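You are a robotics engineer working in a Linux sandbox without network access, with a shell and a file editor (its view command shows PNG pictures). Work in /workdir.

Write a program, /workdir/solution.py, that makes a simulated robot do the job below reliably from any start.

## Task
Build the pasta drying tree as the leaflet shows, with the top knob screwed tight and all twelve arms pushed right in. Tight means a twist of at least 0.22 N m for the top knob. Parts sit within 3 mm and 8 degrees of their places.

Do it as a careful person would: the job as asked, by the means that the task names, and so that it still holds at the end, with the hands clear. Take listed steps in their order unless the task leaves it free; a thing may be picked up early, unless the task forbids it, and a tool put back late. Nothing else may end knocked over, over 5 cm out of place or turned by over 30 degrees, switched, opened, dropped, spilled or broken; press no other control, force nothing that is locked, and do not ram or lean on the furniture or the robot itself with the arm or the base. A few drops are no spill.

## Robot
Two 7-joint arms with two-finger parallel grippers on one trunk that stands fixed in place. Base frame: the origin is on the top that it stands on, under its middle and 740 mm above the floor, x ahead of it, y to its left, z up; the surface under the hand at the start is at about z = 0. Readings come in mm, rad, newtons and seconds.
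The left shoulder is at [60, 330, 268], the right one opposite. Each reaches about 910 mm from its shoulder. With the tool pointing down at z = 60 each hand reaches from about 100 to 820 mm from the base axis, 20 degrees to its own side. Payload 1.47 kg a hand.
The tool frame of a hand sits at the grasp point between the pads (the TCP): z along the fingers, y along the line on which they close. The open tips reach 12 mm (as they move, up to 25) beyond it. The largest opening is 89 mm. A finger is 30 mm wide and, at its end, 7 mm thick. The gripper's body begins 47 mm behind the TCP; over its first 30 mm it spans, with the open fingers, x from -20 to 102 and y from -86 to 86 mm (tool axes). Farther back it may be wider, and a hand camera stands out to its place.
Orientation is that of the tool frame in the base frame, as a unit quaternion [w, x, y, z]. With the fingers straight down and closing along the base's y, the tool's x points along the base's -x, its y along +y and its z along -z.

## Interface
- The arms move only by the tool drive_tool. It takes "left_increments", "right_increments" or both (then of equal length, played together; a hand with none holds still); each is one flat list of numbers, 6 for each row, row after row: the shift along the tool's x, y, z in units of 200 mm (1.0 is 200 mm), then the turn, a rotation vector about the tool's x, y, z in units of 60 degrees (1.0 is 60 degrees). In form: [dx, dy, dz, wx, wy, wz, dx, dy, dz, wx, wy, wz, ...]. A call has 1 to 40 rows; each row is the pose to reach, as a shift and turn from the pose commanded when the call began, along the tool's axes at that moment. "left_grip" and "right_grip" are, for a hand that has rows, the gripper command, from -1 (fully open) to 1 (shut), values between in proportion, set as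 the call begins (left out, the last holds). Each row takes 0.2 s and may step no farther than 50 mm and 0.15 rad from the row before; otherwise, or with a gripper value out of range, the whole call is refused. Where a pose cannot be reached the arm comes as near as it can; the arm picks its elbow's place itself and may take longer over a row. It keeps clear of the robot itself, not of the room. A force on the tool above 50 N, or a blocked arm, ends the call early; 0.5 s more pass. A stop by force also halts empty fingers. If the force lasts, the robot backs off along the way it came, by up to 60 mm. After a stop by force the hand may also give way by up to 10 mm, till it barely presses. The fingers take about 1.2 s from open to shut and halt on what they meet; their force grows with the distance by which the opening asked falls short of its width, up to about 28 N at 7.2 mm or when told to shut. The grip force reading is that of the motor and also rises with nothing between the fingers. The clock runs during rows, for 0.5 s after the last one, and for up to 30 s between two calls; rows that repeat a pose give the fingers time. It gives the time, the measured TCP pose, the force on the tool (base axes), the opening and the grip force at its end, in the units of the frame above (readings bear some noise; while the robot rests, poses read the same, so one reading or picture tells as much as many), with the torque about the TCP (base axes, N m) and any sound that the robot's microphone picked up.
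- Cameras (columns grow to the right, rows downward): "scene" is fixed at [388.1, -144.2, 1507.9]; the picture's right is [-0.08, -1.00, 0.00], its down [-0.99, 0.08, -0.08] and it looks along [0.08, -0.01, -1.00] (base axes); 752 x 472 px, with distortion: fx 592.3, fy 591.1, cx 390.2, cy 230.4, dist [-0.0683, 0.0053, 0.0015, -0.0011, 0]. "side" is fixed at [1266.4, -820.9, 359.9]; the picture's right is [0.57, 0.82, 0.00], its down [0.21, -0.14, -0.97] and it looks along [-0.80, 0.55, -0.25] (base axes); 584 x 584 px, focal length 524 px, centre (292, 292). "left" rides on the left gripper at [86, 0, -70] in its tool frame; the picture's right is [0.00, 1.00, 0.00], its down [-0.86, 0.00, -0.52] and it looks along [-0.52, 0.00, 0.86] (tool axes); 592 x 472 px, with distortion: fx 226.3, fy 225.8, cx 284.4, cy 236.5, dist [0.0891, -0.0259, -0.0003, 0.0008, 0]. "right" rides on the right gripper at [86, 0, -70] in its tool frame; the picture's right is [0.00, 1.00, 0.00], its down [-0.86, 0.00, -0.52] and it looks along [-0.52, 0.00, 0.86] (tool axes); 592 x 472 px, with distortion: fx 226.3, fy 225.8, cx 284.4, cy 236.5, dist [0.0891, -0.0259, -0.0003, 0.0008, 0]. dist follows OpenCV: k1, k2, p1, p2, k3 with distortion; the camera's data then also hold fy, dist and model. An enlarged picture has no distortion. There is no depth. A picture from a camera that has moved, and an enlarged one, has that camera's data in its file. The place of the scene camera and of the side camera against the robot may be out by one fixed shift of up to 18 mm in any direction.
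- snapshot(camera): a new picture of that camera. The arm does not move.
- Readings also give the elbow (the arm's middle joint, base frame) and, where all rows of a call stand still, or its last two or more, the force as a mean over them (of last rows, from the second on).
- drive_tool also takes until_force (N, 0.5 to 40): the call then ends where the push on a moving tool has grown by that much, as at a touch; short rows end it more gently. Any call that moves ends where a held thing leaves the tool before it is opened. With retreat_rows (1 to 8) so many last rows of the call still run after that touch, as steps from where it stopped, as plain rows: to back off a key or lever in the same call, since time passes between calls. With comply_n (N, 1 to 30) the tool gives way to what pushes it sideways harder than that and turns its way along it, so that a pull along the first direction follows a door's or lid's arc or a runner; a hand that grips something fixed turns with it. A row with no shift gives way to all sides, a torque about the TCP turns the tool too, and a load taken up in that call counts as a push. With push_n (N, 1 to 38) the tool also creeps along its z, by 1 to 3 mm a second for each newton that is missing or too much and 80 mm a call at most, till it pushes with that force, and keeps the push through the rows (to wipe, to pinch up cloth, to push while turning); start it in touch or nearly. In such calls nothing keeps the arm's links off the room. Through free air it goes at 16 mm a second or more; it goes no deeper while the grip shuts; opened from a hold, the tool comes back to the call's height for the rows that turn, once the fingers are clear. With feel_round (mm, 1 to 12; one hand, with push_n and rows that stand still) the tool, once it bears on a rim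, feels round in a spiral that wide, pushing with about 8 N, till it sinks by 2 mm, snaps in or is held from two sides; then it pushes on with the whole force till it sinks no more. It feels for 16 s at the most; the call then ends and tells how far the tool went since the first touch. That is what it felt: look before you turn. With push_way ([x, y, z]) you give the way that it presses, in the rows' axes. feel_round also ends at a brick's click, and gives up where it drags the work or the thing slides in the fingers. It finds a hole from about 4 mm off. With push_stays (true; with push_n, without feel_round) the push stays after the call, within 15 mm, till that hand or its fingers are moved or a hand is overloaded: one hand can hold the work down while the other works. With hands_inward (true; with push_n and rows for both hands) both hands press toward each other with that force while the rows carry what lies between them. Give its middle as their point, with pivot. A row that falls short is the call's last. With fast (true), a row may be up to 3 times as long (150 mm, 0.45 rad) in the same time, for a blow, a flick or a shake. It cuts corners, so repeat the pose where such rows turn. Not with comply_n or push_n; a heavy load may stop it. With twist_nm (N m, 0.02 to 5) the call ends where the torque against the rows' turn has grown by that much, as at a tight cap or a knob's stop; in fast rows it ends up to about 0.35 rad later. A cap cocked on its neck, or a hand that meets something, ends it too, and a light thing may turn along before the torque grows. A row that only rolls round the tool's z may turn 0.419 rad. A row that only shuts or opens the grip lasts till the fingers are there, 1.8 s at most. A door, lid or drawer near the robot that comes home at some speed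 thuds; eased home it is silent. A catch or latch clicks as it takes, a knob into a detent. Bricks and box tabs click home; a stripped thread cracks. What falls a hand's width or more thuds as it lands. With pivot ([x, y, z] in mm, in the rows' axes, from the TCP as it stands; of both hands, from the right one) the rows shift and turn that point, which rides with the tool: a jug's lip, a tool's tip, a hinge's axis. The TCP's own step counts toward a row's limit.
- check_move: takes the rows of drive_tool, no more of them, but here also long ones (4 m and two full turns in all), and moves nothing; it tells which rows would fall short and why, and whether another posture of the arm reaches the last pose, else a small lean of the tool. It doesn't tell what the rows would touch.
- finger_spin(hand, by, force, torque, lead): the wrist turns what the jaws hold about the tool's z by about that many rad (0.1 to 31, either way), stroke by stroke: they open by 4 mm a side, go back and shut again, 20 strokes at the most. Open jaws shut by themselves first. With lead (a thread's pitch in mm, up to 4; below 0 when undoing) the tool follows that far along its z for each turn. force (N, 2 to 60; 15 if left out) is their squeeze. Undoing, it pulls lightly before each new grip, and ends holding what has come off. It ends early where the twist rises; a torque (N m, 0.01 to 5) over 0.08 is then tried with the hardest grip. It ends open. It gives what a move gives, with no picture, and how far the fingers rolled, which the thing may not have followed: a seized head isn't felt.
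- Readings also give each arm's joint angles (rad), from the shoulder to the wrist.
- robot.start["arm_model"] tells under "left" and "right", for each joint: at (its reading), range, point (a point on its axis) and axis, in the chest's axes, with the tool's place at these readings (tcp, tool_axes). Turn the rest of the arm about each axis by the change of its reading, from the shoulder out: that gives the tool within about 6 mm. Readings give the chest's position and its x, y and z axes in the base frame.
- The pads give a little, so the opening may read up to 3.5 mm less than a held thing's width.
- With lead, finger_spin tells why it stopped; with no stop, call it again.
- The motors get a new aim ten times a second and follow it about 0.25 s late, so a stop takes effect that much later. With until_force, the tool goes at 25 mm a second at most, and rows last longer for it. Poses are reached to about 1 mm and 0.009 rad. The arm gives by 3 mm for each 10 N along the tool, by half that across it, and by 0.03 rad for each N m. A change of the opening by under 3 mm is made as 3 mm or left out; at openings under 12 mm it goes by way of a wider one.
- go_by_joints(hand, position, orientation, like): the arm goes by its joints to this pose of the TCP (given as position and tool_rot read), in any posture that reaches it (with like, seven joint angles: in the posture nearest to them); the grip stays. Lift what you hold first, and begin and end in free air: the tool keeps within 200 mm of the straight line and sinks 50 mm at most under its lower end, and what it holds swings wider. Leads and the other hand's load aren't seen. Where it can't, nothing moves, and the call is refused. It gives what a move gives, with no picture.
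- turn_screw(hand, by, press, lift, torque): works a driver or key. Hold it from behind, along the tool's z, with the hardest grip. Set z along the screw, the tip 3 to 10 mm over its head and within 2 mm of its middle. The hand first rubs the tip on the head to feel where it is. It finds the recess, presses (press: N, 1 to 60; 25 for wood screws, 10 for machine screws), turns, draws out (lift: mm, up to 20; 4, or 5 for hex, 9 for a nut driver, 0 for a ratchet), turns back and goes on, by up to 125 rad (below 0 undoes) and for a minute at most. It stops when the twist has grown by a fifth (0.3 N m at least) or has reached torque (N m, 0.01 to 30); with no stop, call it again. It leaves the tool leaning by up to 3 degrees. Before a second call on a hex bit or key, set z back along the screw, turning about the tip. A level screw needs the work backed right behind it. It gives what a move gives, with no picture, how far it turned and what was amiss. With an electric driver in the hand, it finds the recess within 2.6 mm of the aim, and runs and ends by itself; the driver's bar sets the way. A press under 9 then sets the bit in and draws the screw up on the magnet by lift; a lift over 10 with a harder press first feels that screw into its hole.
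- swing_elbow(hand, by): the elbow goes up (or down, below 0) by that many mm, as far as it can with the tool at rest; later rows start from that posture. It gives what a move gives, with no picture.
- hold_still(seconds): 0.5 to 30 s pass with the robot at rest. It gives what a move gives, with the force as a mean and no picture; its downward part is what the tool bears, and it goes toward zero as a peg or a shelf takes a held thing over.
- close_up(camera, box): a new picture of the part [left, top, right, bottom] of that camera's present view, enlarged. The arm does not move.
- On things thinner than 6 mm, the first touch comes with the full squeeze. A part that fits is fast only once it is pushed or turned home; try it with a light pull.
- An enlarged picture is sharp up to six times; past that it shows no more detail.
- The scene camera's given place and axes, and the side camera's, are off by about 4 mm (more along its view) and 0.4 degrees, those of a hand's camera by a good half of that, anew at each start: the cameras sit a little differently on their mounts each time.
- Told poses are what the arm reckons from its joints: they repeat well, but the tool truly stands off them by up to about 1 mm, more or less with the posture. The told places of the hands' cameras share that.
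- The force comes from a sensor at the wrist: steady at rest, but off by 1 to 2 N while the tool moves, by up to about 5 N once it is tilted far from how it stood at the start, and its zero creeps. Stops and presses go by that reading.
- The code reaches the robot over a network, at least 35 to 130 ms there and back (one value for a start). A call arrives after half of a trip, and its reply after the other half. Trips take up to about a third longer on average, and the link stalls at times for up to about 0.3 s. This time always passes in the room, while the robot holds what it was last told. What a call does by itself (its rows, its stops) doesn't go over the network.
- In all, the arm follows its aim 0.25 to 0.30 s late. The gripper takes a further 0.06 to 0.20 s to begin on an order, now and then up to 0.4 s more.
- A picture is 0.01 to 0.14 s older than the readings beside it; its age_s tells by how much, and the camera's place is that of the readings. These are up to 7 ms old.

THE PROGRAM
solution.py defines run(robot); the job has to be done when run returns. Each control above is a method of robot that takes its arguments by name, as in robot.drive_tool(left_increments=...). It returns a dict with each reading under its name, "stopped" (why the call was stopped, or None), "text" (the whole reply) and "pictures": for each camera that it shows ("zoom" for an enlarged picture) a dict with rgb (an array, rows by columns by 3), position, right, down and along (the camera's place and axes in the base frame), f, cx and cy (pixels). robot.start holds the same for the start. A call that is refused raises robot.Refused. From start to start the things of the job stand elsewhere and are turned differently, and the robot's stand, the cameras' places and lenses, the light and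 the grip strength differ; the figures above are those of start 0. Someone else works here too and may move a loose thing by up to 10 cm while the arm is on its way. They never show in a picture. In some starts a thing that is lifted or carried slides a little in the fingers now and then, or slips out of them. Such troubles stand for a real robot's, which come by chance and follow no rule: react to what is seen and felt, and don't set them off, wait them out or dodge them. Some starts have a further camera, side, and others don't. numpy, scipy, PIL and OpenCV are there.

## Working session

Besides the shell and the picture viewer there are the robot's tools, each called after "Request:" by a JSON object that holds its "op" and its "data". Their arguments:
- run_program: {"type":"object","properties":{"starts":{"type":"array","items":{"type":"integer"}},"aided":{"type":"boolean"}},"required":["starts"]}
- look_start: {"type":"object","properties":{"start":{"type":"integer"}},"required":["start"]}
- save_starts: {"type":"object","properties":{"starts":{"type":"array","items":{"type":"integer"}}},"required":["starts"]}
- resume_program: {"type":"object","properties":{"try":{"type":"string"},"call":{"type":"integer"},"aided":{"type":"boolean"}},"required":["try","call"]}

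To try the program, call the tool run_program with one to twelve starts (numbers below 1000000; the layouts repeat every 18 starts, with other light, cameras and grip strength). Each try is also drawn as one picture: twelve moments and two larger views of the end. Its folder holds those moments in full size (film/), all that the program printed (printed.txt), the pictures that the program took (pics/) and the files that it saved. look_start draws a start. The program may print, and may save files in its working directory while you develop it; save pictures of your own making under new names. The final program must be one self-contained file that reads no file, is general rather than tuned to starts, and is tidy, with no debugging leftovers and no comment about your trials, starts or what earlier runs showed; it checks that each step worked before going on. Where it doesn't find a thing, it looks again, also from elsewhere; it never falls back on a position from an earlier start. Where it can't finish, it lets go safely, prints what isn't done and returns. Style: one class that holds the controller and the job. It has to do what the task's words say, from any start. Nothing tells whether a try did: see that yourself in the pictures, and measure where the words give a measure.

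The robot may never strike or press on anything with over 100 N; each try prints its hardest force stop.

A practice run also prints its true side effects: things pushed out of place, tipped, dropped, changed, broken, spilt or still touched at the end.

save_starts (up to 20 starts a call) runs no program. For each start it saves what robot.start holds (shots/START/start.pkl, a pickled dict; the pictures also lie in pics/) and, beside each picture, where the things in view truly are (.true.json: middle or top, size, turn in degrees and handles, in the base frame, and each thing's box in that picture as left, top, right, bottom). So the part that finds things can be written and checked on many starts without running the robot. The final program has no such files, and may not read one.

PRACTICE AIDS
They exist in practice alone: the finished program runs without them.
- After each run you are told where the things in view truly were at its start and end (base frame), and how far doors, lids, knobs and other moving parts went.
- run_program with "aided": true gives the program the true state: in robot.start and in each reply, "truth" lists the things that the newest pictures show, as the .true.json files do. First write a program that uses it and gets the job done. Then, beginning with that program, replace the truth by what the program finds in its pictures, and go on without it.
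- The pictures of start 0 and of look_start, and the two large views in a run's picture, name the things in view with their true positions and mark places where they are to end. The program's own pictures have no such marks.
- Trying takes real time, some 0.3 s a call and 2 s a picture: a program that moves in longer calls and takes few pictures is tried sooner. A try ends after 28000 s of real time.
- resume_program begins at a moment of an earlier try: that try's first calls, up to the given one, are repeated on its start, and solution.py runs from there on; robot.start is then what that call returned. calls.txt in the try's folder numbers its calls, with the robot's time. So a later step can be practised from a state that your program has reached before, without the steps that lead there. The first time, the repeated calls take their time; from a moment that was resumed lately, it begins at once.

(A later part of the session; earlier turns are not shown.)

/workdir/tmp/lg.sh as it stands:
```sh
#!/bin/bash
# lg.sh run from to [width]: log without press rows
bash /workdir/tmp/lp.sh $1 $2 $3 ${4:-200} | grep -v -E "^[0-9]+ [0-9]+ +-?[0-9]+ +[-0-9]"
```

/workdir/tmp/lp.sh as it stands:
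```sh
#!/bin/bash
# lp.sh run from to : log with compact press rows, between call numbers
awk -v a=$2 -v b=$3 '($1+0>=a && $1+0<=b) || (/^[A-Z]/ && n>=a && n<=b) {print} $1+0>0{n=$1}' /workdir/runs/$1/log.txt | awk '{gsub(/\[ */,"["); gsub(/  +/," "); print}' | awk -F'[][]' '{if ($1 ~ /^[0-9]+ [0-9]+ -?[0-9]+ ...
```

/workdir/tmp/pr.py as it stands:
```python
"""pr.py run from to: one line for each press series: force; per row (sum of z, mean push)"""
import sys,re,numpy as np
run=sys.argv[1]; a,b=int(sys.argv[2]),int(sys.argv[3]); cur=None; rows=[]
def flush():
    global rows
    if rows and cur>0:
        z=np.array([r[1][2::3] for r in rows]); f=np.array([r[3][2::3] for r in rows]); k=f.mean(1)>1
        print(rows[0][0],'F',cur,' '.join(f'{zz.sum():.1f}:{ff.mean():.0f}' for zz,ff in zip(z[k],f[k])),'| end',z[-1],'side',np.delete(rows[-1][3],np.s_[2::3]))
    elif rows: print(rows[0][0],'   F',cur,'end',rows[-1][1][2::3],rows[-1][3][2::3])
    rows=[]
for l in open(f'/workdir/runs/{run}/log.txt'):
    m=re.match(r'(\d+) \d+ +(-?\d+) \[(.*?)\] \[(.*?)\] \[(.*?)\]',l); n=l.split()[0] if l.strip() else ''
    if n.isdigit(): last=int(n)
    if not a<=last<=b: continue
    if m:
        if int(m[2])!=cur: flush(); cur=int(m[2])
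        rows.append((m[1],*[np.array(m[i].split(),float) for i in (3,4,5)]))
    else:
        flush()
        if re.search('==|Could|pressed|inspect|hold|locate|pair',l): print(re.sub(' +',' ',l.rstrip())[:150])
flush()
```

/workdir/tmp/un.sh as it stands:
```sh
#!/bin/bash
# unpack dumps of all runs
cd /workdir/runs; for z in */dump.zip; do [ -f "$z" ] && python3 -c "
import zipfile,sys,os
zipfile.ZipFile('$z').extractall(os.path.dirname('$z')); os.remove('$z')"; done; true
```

```bash
cd /workdir; bash tmp/un.sh; bash tmp/lg.sh 031_start82 0 3000 190 | cut -c1-200; python3 tmp/pr.py 031_start82 0 3000 | grep " F " | cut -c1-220
```

```text
959 1269 == push in 6 arms cpu 1 real 0 mem 227
959 1269 pair 4 -100 1.65
959 1269 choose_arm left 0.92 ('left', array([215.88, 118.53, 22. ]), False)
962 1271 measure arm [227.48 99.41 6. ] [-31.24 0. ] [-0.1, 0.06] (0.07, 22.0, -0.0) False
Could not push in 6 arms: the arm is not where it was
962 1271 == push in 6 arms cpu 1 real 3 mem 227
962 1271 glance [220. 120. 0.] left 0.74
969 1278 found [('arm', 0.96), ('arm', 0.95)]
969 1278 ease [30. 30. 8.8 2.1 1.3 0.9 0.6 1. 1.8 1.4 7.5]
969 1278 pair 4 -100 1.15
969 1278 choose_arm left 1.39 ('left', array([197. , 86.97, 22. ]), False)
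974 1285 measure arm [191.5 80.17 6. ] [-31.9 0. ] [-0.08, 0.36] (0.1, 23.7, 0.1) True
Could not push in 6 arms: the arm is not where it was
974 1285 == push in 6 arms cpu 3 real 16 mem 297
974 1285 glance [200. 90. 0.] left 0.63
981 1292 found [('arm', 0.96), ('arm', 0.96)]
981 1292 ease [30. 30. 8.8 2.1 1.3 0.9 0.6 1. 1.8 1.4 7.5]
981 1292 pair 4 -100 1.15
981 1292 choose_arm left 1.71 ('left', array([251.68, 181.99, 22. ]), False)
986 1299 measure arm [250.04 183.1 22. ] [151.4 0. ] [0.95, 0.51] (0.96, 21.9, 0.1) True
989 1306 take left arm [0.16 0.05 -1.29] 11.6
991 1308 face 4 0.86
997 1315 hold left arm 0.8 0.85 [0.05 -0.06 -0.71 0.2 -1.08 0. ] tip [-1.02 -0.25 0.62] 
998 1315 locate left [5.38 -6.6 -0.5 ] [-0.4 -0.05 -0. ] [0.84 0.61 0.87 0.57 0. 0.87 0.81 0.8 ]
998 1315 locate right [5.59 -7.31 -0.78] [-0.19 0.6 -0.16] [0.88 0.76 0.64 0.1 0.92 0.75 0.3 ]
998 1315 locate left [-0.05 0.19 -0.19] [-0.26 0.07 -0.82] [0.92 0.8 ]
Could not push in 6 arms: an arm is missing from its hole
1004 1325 == push in 6 arms cpu 5 real 57 mem 307
1004 1325 glance [360. -360. 0.] right 2.63
1011 1334 found [('arm', 0.88), ('arm', 0.84)]
1011 1334 ease [30. 30. 9.5 2.4 1.3 1. 0.7 0.9 1.8 1.3 7.4]
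1011 1334 pair 4 -100 1.22
1011 1334 choose_arm right 5.31 ('right', array([556.34, -499.6 , 22. ]), False)
1016 1341 measure arm [554.65 -503.72 6. ] [145.44 0. ] [0.12, 0.97] (0.96, 6.6, 0.9) True
1016 1341 choose_arm right 11.16 ('right', array([613.04, -364.18, 6. ]), True)
1020 1347 measure arm [612.5 -365.98 7.31] [124.16 -0.35] [0.02, 0.14, 0.45] (0.45, 7.3, -0.4) True
Could not push in 6 arms: the arm is not where it was
1020 1347 == push in 6 arms cpu 7 real 83 mem 327
1020 1347 glance [630. -370. 0.] right 0.79
1027 1354 found [('arm', 0.93), ('arm', 0.92), ('arm', 0.76), ('arm', 0.93), ('arm', 0.81)]
1027 1354 ease [30. 30. 9.6 2.6 1.4 1.1 0.8 1.1 1.9 1.4 7.4]
1027 1354 pair 4 -100 1.34
1027 1354 choose_arm right -13.04 ('right', array([334.86, -391.87, 22. ]), False)
1034 1367 measure arm [335.96 -384.93 13.63] [77.35 3.07] [0.3, 0.76, 1.0] (1.0, 13.6, 3.1) True
1034 1367 choose_arm right 13.81 ('right', array([554.65, -503.72, 6. ]), True)
1040 1374 measure arm [554.78 -504.07 6. ] [145.6 0. ] [0.16, 0.99] (1.0, 5.4, -0.2) True
1042 1379 ! drive_tool stopped in row 13 (right hand): the force on the tool changed by as much as was asked
1044 1381 take right arm [-0.84 -0.31 -3.33] 11.6
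1046 1384 put_away right right arm [161.76 24.14 22. ]
1051 1392 hold right arm 0.85 0.85 [-0.03 -0.07 0.33 0.01 1.47 0. ] tip [0.48 -0.08 -1.62] 
1053 1396 ! drive_tool stopped in row 11 (right hand): the force on the tool changed by as much as was asked
1055 1399 choose_arm right 26.81 ('right', array([161.76, 24.14, 22. ]), False)
1058 1402 measure arm [161.87 24.9 22. ] [-28.7 0. ] [0.88, 0.66] (0.94, 21.2, 0.3) True
1061 1409 take right arm [0.69 0.92 -0.3 ] 11.6
1063 1411 face 4 1.06
1072 1426 hold left arm 0.91 0.91 [0.19 0.09 -0.78 0.17 -0.26 0. ] tip [-0.06 -0.08 -0.46] 
1073 1426 hold right arm 0.83 0.91 [-0.03 0.01 0.85 -0. -1.11 -0. ] tip [-1.11 0.01 2.2 ] 
1073 1426 locate left [-0.07 0.31 -0.67] [-0.37 -0.12 0.02] [0.9 0.58 0.84 0.51 0. 0.83 0.84 0.91]
1073 1426 locate right [0.34 0.08 -0.25] [0.26 0.18 0.52] [0.81 0.54 0.91 0.96 0.71 0.74 0. 0.83]
1073 1426 locate left [-0.08 0.26 -0.31] [-0.29 0.03 -0.77] [0.95 0.91]
1073 1426 locate right [0.13 -0.26 -0.18] [-0.05 0.18 -1.67] [0.92 0.83]
1080 1435 tap 0 0 ['left', 'right'] 58.0 51.42
1088 1443 entered [] 46.11
1116 1468 locate left [-0.13 0.33 -0.68] [-0.16 -0.05 0.44] [0.87 0.62 0.61 0.5 0.8 0.8 0.71]
1116 1468 inspect left [13.34 0.8 -2.42] [0.89 0.88 0.87 0.66]
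1116 1468 locate right [-0.04 -0.48 -0.74] [-0.31 0.56 0.12] [0.88 0.73 0.59 0.15 0.9 0.73 0.45]
1116 1468 inspect right [18.99 2.03 -1.43] [0.86 0.85 0.91 0.66]
1133 1487 pressed [14.29 13.11] 27.4 [36.23 37.73]
1138 1492 pressed [12.88 9.28] 22.16 [45.78 45.05]
1148 1503 == push in 4 arms cpu 14 real 373 mem 327
1148 1503 pair 6 -39 1.72
1148 1503 choose_arm left 2.85 ('left', array([494.36, -4.1 , 22. ]), False)
1153 1509 measure arm [504.72 -4.87 6. ] [135.02 0. ] [0.04, 0.11] (0.12, 10.0, -0.2) False
Could not push in 4 arms: the arm is not where it was
1153 1509 == push in 4 arms cpu 14 real 378 mem 327
1153 1509 pair 6 -39 1.72
1153 1509 choose_arm left 13.35 ('left', array([175.63, 59.79, 6. ]), True)
1157 1514 measure arm [180.32 57.25 21.24] [151.33 -0.2 ] [0.86, 0.58, 0.97] (0.97, 21.2, -0.2) True
1157 1514 choose_arm left 1.87 ('left', array([180.32, 57.25, 21.24]), False)
1164 1524 measure arm [180.65 56.81 22. ] [151.46 0. ] [0.88, 0.62] (0.9, 21.5, -0.7) True
1166 1528 ! drive_tool stopped in row 13 (left hand): the force on the tool changed by as much as was asked
1168 1531 take left arm [1.51 0.04 -2.01] 11.6
1170 1533 choose_arm right inf [(array([816., -323., 4.]), 2.0), (array([530., -311., 22.]), 0.9118062891309087), (array([336., -385., 14.]), 2.0)]
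Could not push in 4 arms: the right hand did not get an arm
1170 1533 == push in 4 arms cpu 15 real 397 mem 327
1170 1533 glance [600. -330. 0.] right 0.61
1177 1540 found [('arm', 0.92), ('arm', 0.95)]
1177 1540 ease [30. 30. 9.5 2.5 1.4 1.1 0.7 1.1 1.9 1.4 7.4]
1177 1540 pair 6 -39 1.68
1177 1540 choose_arm right inf [(array([525., -310., 6.]), 0.9162444668540777), (array([336., -390., 22.]), 0.9057891701547872)]
Could not push in 4 arms: the right hand did not get an arm
1177 1540 == push in 4 arms cpu 17 real 408 mem 328
1177 1540 glance [580. -310. 0.] right 0.11
1182 1545 found [('arm', 0.76), ('arm', 0.87)]
1182 1545 ease [30. 30. 9.5 2.5 1.4 1.1 0.7 1.1 1.9 1.4 7.4]
1182 1545 pair 6 -39 1.71
1182 1545 choose_arm right 8.24 ('right', array([814.52, -323.95, 22. ]), False)
1187 1553 measure arm [816.09 -322.79 4.07] [132.67 0.3 ] [0.59, 0.78, 0.9] (0.9, 4.1, 0.3) True
1187 1553 choose_arm right inf [(array([530., -308., 22.]), 0.8651731216665192), (array([816., -323., 4.]), 2.0)]
Could not push in 4 arms: the right hand did not get an arm
1187 1553 == push in 4 arms cpu 19 real 424 mem 333
1187 1553 glance [580. -300. 0.] right 0.45
1194 1560 found [('arm', 0.95), ('arm', 0.77), ('arm', 0.89)]
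1194 1560 ease [30. 30. 9.5 2.5 1.4 1.1 0.8 1.1 1.9 1.5 7.5]
1194 1560 pair 6 -39 1.74
1194 1560 choose_arm right inf [(array([527., -315., 6.]), 0.9431413093239869), (array([822., -328., 6.]), 0.7291237053745644), (array([337., -397., 22.]), 0.846657883250383)]
Could not push in 4 arms: the right hand did not get an arm
1194 1560 == push in 4 arms cpu 21 real 436 mem 333
1194 1560 glance [580. -300. 0.] right 0.1
1199 1566 found [('arm', 0.86), ('arm', 0.75), ('arm', 0.86)]
1199 1566 ease [30. 30. 9.5 2.5 1.4 1.1 0.8 1.1 1.9 1.4 7.4]
1199 1566 pair 6 -39 1.73
1199 1566 choose_arm right 33.72 ('right', array([815.01, -324.44, 22. ]), False)
1204 1574 measure arm [816.26 -322.62 4.02] [132.73 0.44] [0.57, 0.77, 0.91] (0.91, 4.0, 0.4) True
1204 1574 choose_arm right inf [(array([526., -310., 6.]), 0.8571485945906955), (array([328., -394., 6.]), 0.8149544422906347), (array([816., -323., 4.]), 2.0)]
Could not push in 4 arms: the right hand did not get an arm
1204 1574 == push in 4 arms cpu 23 real 451 mem 343
1204 1574 glance [580. -300. 0.] right 0.49
1211 1581 found [('arm', 0.75), ('arm', 0.78)]
1211 1581 ease [30. 30. 9.6 2.6 1.5 1.2 0.9 1.2 2. 1.5 7.5]
1211 1581 pair 6 -39 1.78
1211 1581 choose_arm right inf [(array([819., -323., 6.]), 0.7149506854150313), (array([334., -393., 22.]), 0.7363881746457897)]
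Could not push in 4 arms: the right hand did not get an arm
1211 1581 put_away left left arm [180.65 56.81 22. ]
1213 1584 hold left arm 0.74 0.8 [0.96 0.18 -0.97 0.51 -1.35 0. ] tip [-0.39 -0.34 0.66] 
1215 1588 ! drive_tool stopped in row 11 (left hand): the force on the tool changed by as much as was asked
Not done: push in 4 arms
1217 1591 end cpu 25 real 471
1076 F 10 51.4:3 | end [25.4 26. ] side [0.1 2.  0.5 1.7]
1080 F 18 51.4:3 46.3:4 46.5:8 46.4:13 46.2:16 46.1:18 | end [24.2 21.9] side [ 1.9  2.5  1.6 -0.1]
1085    F -3 end [22.8 23.6] [-3.8 -3. ]
1088 F 30 45.7:3 46.1:8 46.2:11 46.0:15 45.8:19 45.3:22 45.1:25 42.8:27 38.7:25 35.2:25 32.6:27 30.1:28 27.7:27 24.7:28 22.0:28 | end [11.9 10.1] side [ 1.  -0.8  1.1 -1.1]
1105    F 0 end [ 9.4 12.3] [ 0.2 -0.2]
1119 F 4 -2.7:4 | end [-0.7 -2. ] side [ 0.   0.1 -0.2  0. ]
1124 F 37 29.5:4 29.4:8 29.2:12 29.2:16 29.0:20 28.9:24 27.9:28 27.9:32 27.6:35 27.4:37 | end [14.3 13.1] side [-0.9 -2.8  0.  -1.7]
1133 F 45 27.4:37 26.9:39 26.2:43 22.4:43 22.3:44 22.2:45 | end [12.9  9.3] side [-0.5 -1.4 -0.  -2. ]
1138    F 0 end [10.  14.5] [0.2 0.1]
```

```bash
cd /workdir; ls; wc -l src/*; cat src/g_arms.py
```

```text
build.py
dev
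pics
runs
shots
solution.py
src
src_027
src_028
start0
tmp
    38 src/a_head.py
   168 src/b_geom.py
    63 src/b_parts.py
   158 src/c_find.py
    81 src/c_room.py
   146 src/c_vision.py
   340 src/d_robot.py
   233 src/e_see.py
   473 src/f_job.py
   323 src/g_arms.py
    68 src/h_main.py
    31 src/t_survey.py
    85 src/z_dev.py
  2207 total

    # ----- the arms

    def choose_arm(self, hand):
        """The taker, the arm, the grip and its awkwardness for the next arm that a hand is to get, or None.

        Each hand uses the arms on its own side, and first those that the tree will overhang."""
        def farness(part):
            return np.subtract(*(np.linalg.norm(middle(*part[:2]) - SHOULDER[h]) for h in (hand, OTHER[hand])))

        share = sum(hole not in self.arms or hole + 6 not in self.arms for hole in range(6))
        least, choice = np.inf, None
        for rank, part in enumerate(sorted((part for part in self.loose if part[0] == 'arm'), key=farness)):
            for taker, awkward in product(HANDS, (False, True)[not racked(part[1]):]):
                toil = (rank / 4 + 25 * (rank >= share) + 20 * max(0, .8 - part[2]) - self.crowding(middle(*part[:2]))
                        + 8 * (taker != hand) + 99 * bool(self.held[taker]) + (12 if self.slots else 40) * (awkward or taker != hand))
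                if toil < least:
                    cost, grip = self.best_grip(taker, part, awkward)
                    if cost + toil < least:
                        least, choice = cost + toil, (taker, part, grip, awkward)
        self.log('choose_arm', hand, least, (choice[0], middle(*choice[1][:2]), choice[3]) if choice else [(middle(*p[:2]).round(), p[2]) for p in self.loose])  #D
        return choice

    def fetch_arm(self, hand):
        """Takes an arm out of a rack. One that lies elsewhere or out of this hand's reach is first brought to a rack."""
        for _ in range(7):
            choice = self.choose_arm(hand)
            if choice is None:
                self.forget(*(part for part in self.loose if part[0] == 'arm'))
                self.suspect(self.tree[:3, 3], 500)
                break
            taker, guess, grip, awkward = choice
            if self.held[taker]:
                self.put_away(taker, hand)
                continue
            part = self.hover(taker, guess, grip)
            if racked(part[1]) == racked(guess[1]):
                self.take(taker, part, awkward)
                if awkward or taker != hand:
                    self.put_away(taker, hand)
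                if racked(part[1]):
                    self.slots.append(level(middle(*part[:2]) * (1, 1, 0) + 22 * UP, part[1][:3, 2] * (1, 1, 0)) @ shift(z=-75))
                if self.held[hand]:
                    return
        raise RuntimeError(f'the {hand} hand did not get an arm')

    def plan_pair(self, tree, hole, samples=90):
        """The cost and the postures for both hands to fill a pair of holes."""
        things = envelope(tree, 2 - hole % 2)
        stages = [shift(0, up, out) @ ARM_GRIP for up, out in ((70, 45), (0, HOME), (28, 105))] + [shift(z=HOME) @ END_PUSH]
        found = []
        for hand, end in pair(hole).items():
            poses = [tree @ hole_frame(end) @ T for T in stages]
            cost, ways = self.distinct(hand, *self.postures(hand, poses, things, samples=samples, width=24), 14, .02)
            if not len(cost):
                return np.inf, None
            centres, radii = (part[..., 7:len(ARM_BALLS), :] for part in np.split(
                np.array([[self.as_capsules(hand, q)[:, 3:] for q in way] for way in ways]), [3], axis=3))
            found.append((cost, ways, centres, radii[0, 0, :, 0]))
        (cost_l, ways_l, centres_l, radii_l), (cost_r, ways_r, centres_r, radii_r) = found
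        apart = np.linalg.norm(centres_l[:, None, :, :, None] - centres_r[None, :, :, None], axis=-1)
        gap = (apart - radii_l[:, None] - radii_r).min((2, 3, 4))
        cost = np.where(gap > 25, np.maximum(cost_l[:, None], cost_r) + (np.maximum(0, 60 - gap) / 18) ** 2, np.inf)
        i, j = np.unravel_index(np.argmin(cost), cost.shape)
        return cost[i, j], {'left': ways_l[i], 'right': ways_r[j]}

    def facing_costs(self, site):
        """The cost of filling a pair of holes at a site, for each of the facings; it counts their neighbours in."""
        costs = np.minimum([self.plan_pair(shift(*site) @ turn(z=facing), 0, 45)[0] for facing in FACINGS], 30)
        return .8 * costs + .2 * ndimage.maximum_filter1d(costs, 3, mode='constant', cval=30)

    def open_holes(self):
        """The holes of the pairs that are not done: those of the lower hub as long as it has any."""
        holes = [hole for hole in range(12) if not all(self.arms.get(end) for end in pair(hole).values())]
        return [hole for hole in holes if hole % 2] or holes

    def choose_pair(self):
        """The right hand's hole of the pair to be filled next. Turns the tree if no pair is handy."""
        def ease(hole, angle=0.):
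            return np.interp(wrap(bearing(self.tree[:3, 0]) + angle + hole * 30 * DEG), FACINGS, self.ease, 30, 30)

        if self.ease is None or self.setbacks > 1:
            self.ease = self.facing_costs(self.tree[:3, 3])
            self.log('ease', self.ease.round(1))  #D
        holes = self.open_holes()
        holes = [hole for hole in holes if any(end in self.arms for end in pair(hole).values())] or holes
        for _ in range(2):
            if min(map(ease, holes)) > self.ease.min() + 1:
                for hand in (hand for hand in HANDS if self.held[hand]):
                    self.put_away(hand, hand)
                self.turn_tree(min(np.arange(-90, 91, 5) * DEG, key=lambda angle: min(ease(hole, angle) for hole in holes) + abs(angle) / 3))
        best = min(holes, key=ease)
        self.log('pair', best, round(np.degrees(wrap(bearing(self.tree[:3, 0]) + best * 30 * DEG))), ease(best))  #D
        for hand, end in pair(best).items():
            if self.held[hand] and end in self.arms:
                self.put_away(hand, hand)
        return best

    def locate_hub(self, hand, picture, hole):
        """The tree's frame as a picture of a hole's hub shows it, and how sure that is."""
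        hub, holes = shift(z=hole_frame(hole)[2, 3]), range(hole % 2, 12, 2)
        shapes = [(self.stack(hub[2, 3] - 20, [h for h in holes if h not in self.arms]), inv(hub))]
        shapes += [(SHAPES['arm'], inv(hub) @ hole_frame(h) @ shift(z=HOME)) for h in self.arms if self.arms[h]]
        frame, share = self.locate(hand, picture, shapes, self.tree @ hub, [4, 4, .5, .01, .01, .07])
        return frame @ inv(hub), share

    def locate_hole(self, hand, picture, tree, hole):
        """The frame of a hole, from its hub alone: the arms, which have some play, only hide parts of it."""
        hub = shift(z=hole_frame(hole)[2, 3])
        rods = np.array([capsule('arm', tree @ hole_frame(h) @ shift(z=HOME + 12)) for h in self.arms]).reshape(-1, 7)
        shape = self.stack(hub[2, 3] - 20, [h for h in range(hole % 2, 12, 2) if h not in self.arms])
        picture = dict(picture, blockers=np.vstack([picture['blockers'], beads(rods + [0, 0, 0, 0, 0, 0, 2])]))
        frame = self.locate(hand, picture, [(shape, inv(hub))], tree @ hub, [1.5, 1.5, .5, .01, .01, .05])[0]
        return frame @ inv(hub) @ hole_frame(hole)

    def around_hole(self, hole, out):
        """Points that frame a hub and the line out of one of its holes."""
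        return put(self.tree @ hole_frame(hole), [(x, y, z) for x in (-36, 36) for y in (-16, 16) for z in (-25, out)])

    def face_pair(self, hole):
        """Brings the hands to two opposite holes, with the empty ones open."""
        cost, ways = self.plan_pair(self.tree, hole)
        self.log('face', hole, cost)  #D
        if cost == np.inf or not any(self.enter(hand, ways[hand]) and self.travel(OTHER[hand], ways[OTHER[hand]][0])
                                     for hand in HANDS):
            raise RuntimeError('the hands found no way to the tree')
        empty = [hand for hand in HANDS if not self.held[hand]]
        if empty:
            self.grip(empty, 38)

    def aim_pair(self, hole):
        """The frames of two opposite holes, as each hand's camera shows them. An empty hand takes hold of the arm there."""
        def viewpoint(hand, end):
            """A held arm is seen best beside the trunk, on the side away from the wand."""
            aside = np.copysign(35, -hole_frame(end)[0, 0])
            return self.tree @ hole_frame(end) @ (shift(aside, 35, 45) if self.held[hand] else shift(0, 45, 30)) @ ARM_GRIP

        for _ in range(3):
            self.go({hand: viewpoint(hand, end) for hand, end in pair(hole).items()}, 15)
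            pictures = {hand: self.check_hold(hand, self.around_hole(end, 60)) if self.held[hand]
                        else self.picture(hand, self.around_hole(end, 190)) for hand, end in pair(hole).items()}
            sights = {hand: self.locate_hub(hand, pictures[hand], end) for hand, end in pair(hole).items()}
            if self.settle(sights):
                break
        frames = {hand: self.locate_hole(hand, pictures[hand], sights[hand][0], end) if self.held[hand]
                  else sights[hand][0] @ hole_frame(end) for hand, end in pair(hole).items()}
        self.go({hand: frames[hand] @ (shift(z=45) @ inv(self.held[hand][1]) if self.held[hand] else shift(0, 25, HOME) @ ARM_GRIP)
                 for hand in HANDS}, 15)
        for hand, end in pair(hole).items():
            if not self.held[hand]:
                self.steady_arm(hand, end, frames[hand])
        return frames

    def steady_arm(self, hand, hole, frame):
        """Takes hold of the arm that sticks in a hole, and lifts it level."""
        self.go({hand: frame @ shift(0, 0 if self.arms[hole] else -6, HOME) @ ARM_GRIP}, 5, until_force=5)
        self.tare([hand])
        self.grip([hand], 0, 1)
        if abs(self.opening(hand) - GRIPS['arm'][0]) > 4:
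            self.grip([hand], 38)
            self.rise(HANDS, 75, 15)
            self.miss_arm(hole)
        self.move({hand: frame @ shift(z=HOME) @ ARM_GRIP}, 3)

    def miss_arm(self, hole):
        """Notes that an arm has fallen from a hole, and ends the step."""
        del self.arms[hole]
        self.suspect(put(self.tree @ hole_frame(hole), 90 * UP), 200)
        raise RuntimeError('an arm is missing from its hole')

    def settle(self, sights):
        """Takes the mean of the tree's frames that the cameras tell, if they agree, else the surer one; tells which."""
        (worse, _), (better, _) = sorted(sights.values(), key=lambda sight: sight[1])
        apart = offset(inv(better) @ worse)
        agree = np.linalg.norm(apart[:3]) < 5 and abs(apart[5]) < 4 * DEG
        self.tree = better @ nudge(agree * apart / 2)
        self.tree[2, 3] = 0
        return agree

    def turn_tree(self, angle):
        """Turns the tree where it stands, by its upper hub, with the fingers over two empty holes."""
        def look():
            self.tree = self.locate_hub(hand, self.picture(hand, put(self.tree, rim(100, False, 8)[0] + 260 * UP)), 0)[0]
            self.tree[2, 3] = 0

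        slack, (width, wide, height) = np.copysign(WIND_UP, angle), GRIPS['walnut']
        stages = [shift(z=80)] + [turn(z=a) for a in np.linspace(0, angle + slack, 4)]
        grips = [downward(put(SEATS['walnut'], height * UP), (hole + 3) * 30 * DEG) for hole in range(0, 12, 2)
                 if not any(end in self.arms for end in pair(hole).values())]
        options = dict(things=self.standing()[:0], width=wide)
        cost, hand, grip = min(((self.effort(hand, [self.tree @ T @ grip for T in stages], **options), hand, grip)
                                for hand in HANDS for grip in grips), key=lambda option: option[0], default=(np.inf,) * 3)
        self.log('turn', np.degrees(angle), hand, cost)  #D
        if cost == np.inf:
            return
        sweep = [np.r_[put(self.tree, [240 * UP, 255 * UP]).ravel(), 170]]
        self.reach(hand, [self.tree @ T @ grip for T in stages], self.over_tree() + sweep, **options)
        self.move({hand: self.tree @ stages[0] @ grip}, width=wide, rest=2)
        look()
        self.move({hand: self.tree @ shift(z=50) @ grip})
        if self.lower(hand, self.tree @ grip, 5):
            self.grip([hand], 0, 1)
        start, gripped = self.tool(hand), abs(self.opening(hand) - width) < 3.5
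        if gripped:
            self.screw(hand, -angle - slack, rest=2)
            self.log('  torque', self.now[hand + '_torque'], self.force(hand))  #D
            self.screw(hand, slack, rest=1)
            self.log('  torque', self.now[hand + '_torque'], self.force(hand))  #D
            self.tree = self.tree @ turn(z=offset(self.tool(hand) @ inv(start))[5])
        self.grip([hand], wide, 1)
        self.rise([hand], 80, 15)
        look()
        if not gripped:
            raise RuntimeError(f'the {hand} hand did not get hold of the hub')

    def start_pair(self, hole):
        """Sticks the held arms into two opposite holes and presses them as far as the fingers' friction allows.

        The hub floats between the two hands, so only the sum of their distances from it tells whether a tip went in."""
        frames = self.aim_pair(hole)
        holds = {hand: inv(self.tool(hand)) @ frames[hand] @ shift(z=HOME) for hand in HANDS}
        loose = [hand for hand in HANDS if self.held[hand]]
        apart = RIM + (RIM if len(loose) == 2 else HOME)
        for across, up in TAPS:
            holds.update({hand: self.held[hand][1] @ turn(x=-up / 200) @ shift(-across, -up) for hand in loose})
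            self.go({hand: frames[hand] @ shift(z=RIM + 4 if hand in loose else min(apart - RIM, 24)) @ inv(holds[hand])
                     for hand in HANDS}, 6)
            self.tare(loose)
            felt = dict(frames)
            reached = self.press(felt, holds, 10, apart - 5)[0].sum()
            self.log('tap', across, up, loose, apart, reached)  #D
            if reached > apart - 3.2:
                self.press(felt, holds, 0)
                continue
            reached = self.press(felt, holds, 18, 2 * HOME + 10 * len(loose) - 8)[0].sum()
            for (hand, end), pull in zip(pair(hole).items(), self.press(felt, holds, -3)[1]):
                if hand in loose and pull < -1.2:
                    self.held[hand], self.arms[end], frames[hand] = None, False, felt[hand]
            loose, apart = [hand for hand in HANDS if self.held[hand]], max(reached + .8, RIM + HOME - 1)
            self.log('entered', loose, reached)  #D
            if not loose:
                break
        if loose:
            self.move({hand: frames[hand] @ shift(z=48 if hand in loose else min(apart - RIM, 24)) @ inv(holds[hand])
                       for hand in HANDS}, 6)
        else:
            self.press(frames, holds, 30, 2 * HOME - 2)
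            self.press(frames, holds, 0)
        if len(loose) < 2:
            self.grip([hand for hand in HANDS if hand not in loose], 38, 1)
        if loose:
            self.rise(HANDS, 75, 15)
            self.passing.update(dict.fromkeys(loose, self.setbacks % 2 == 1))
            raise RuntimeError('an arm did not go into its hole')

    def inspect_pair(self, hole):
        """Measures two opposite arms from two places each. Returns the holes' frames and the arms' poses."""
        def placed(x):
            return frames[hand] @ shift(z=26) @ turn(x=x[1] + .02, y=x[2]) @ shift(z=x[0] - 11)

        pictures, sights, frames, poses = {hand: [] for hand in HANDS}, {}, {}, {}
        for up, out in ((28, 28), (28, 105)):
            self.go({hand: self.tree @ hole_frame(end) @ shift(0, up, out) @ ARM_GRIP for hand, end in pair(hole).items()}, 20)
            for hand, end in pair(hole).items():
                pictures[hand].append(self.picture(hand, self.around_hole(end, 185)))
        for hand, end in pair(hole).items():
            sights[hand] = self.locate_hub(hand, pictures[hand][0], end)
            frames[hand] = sights[hand][0] @ hole_frame(end)
            x, share = fit(lambda x: [(shape, T, picture) for picture in pictures[hand] for shape, T in (
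                (SHAPES['arm'], placed(x)), (self.stack(200), sights[hand][0]))], [5, .045, .03])
            poses[hand] = placed(np.r_[np.clip(x[0], -2, 10), x[1:]])
            self.log('inspect', hand, offset(inv(frames[hand]) @ poses[hand])[2:5] * (1, 57.3, 57.3), share)  #D
            for picture in pictures[hand]:  #D
                self.draw(picture, [(SHAPES['arm'], poses[hand])])  #D
            if share[::2].mean() < .45:
                self.rise(HANDS, 45)
                self.miss_arm(end)
        self.settle(sights)
        return frames, poses

    def push_pair(self, frames, poses):
        """Pushes two opposite arms by their outer ends, lifting them level first; tells whether they feel right in."""
        holds = dict.fromkeys(HANDS, inv(END_PUSH))
        self.go({hand: poses[hand] @ shift(0, 4, 28) @ END_PUSH for hand in HANDS}, 15, width=0)
        self.go({hand: poses[hand] @ shift(z=4) @ END_PUSH for hand in HANDS}, 8)
        self.tare(HANDS)
        self.press(poses, holds, 4, -12)
        self.move({hand: frames[hand] @ shift(z=(inv(frames[hand]) @ self.tool(hand) @ holds[hand])[2, 3]) @ END_PUSH
                   for hand in HANDS}, 3)
        for force in (37, 45):
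            radii, pushes = self.press(frames, holds, force, 2 * HOME - 8)
            self.log('pressed', radii, radii.sum(), pushes)  #D
            if radii.sum() < 2 * HOME - 2:
                break
        self.press(frames, holds, 0)
        self.move({hand: frames[hand] @ shift(0, 5, 40) @ END_PUSH for hand in HANDS}, 10, 0)
        self.move({hand: frames[hand] @ shift(0, 40, 95) @ ARM_GRIP for hand in HANDS}, 15, 0, width=38)
        return pushes.min() > 33 and abs(radii.sum() - 2 * HOME + 3.5) < 2.3

    def fit_pair(self):
        """Fills two opposite holes at once, so that the two pushes cancel and the tree stays standing."""
        missing = 12 - len(self.arms) - sum(map(bool, self.held.values()))
        if not self.search({'arm': missing}, 1):
            self.search({'arm': min(missing, 2)}, 8)
        hole = self.choose_pair()
        for hand, end in list(pair(hole).items()) * 2:
            if end not in self.arms and not self.held[hand]:
                self.fetch_arm(hand)
        if not all(self.held[hand] or end in self.arms for hand, end in pair(hole).items()):
            raise RuntimeError('the hands did not get an arm each')
        self.face_pair(hole)
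        if any(self.held.values()):
            self.start_pair(hole)
        for pushes in range(3):
            frames, poses = self.inspect_pair(hole)
            home = pushes and all((inv(frames[hand]) @ poses[hand])[2, 3] < HOME + 1.4 for hand in HANDS)
            home = home or (pushes < 2 and self.push_pair(frames, poses))
            if home:
                break
        self.rise(HANDS, 45)
        if not home:
            raise RuntimeError('two arms are not right in')
        self.arms.update(dict.fromkeys(pair(hole).values(), True))
```

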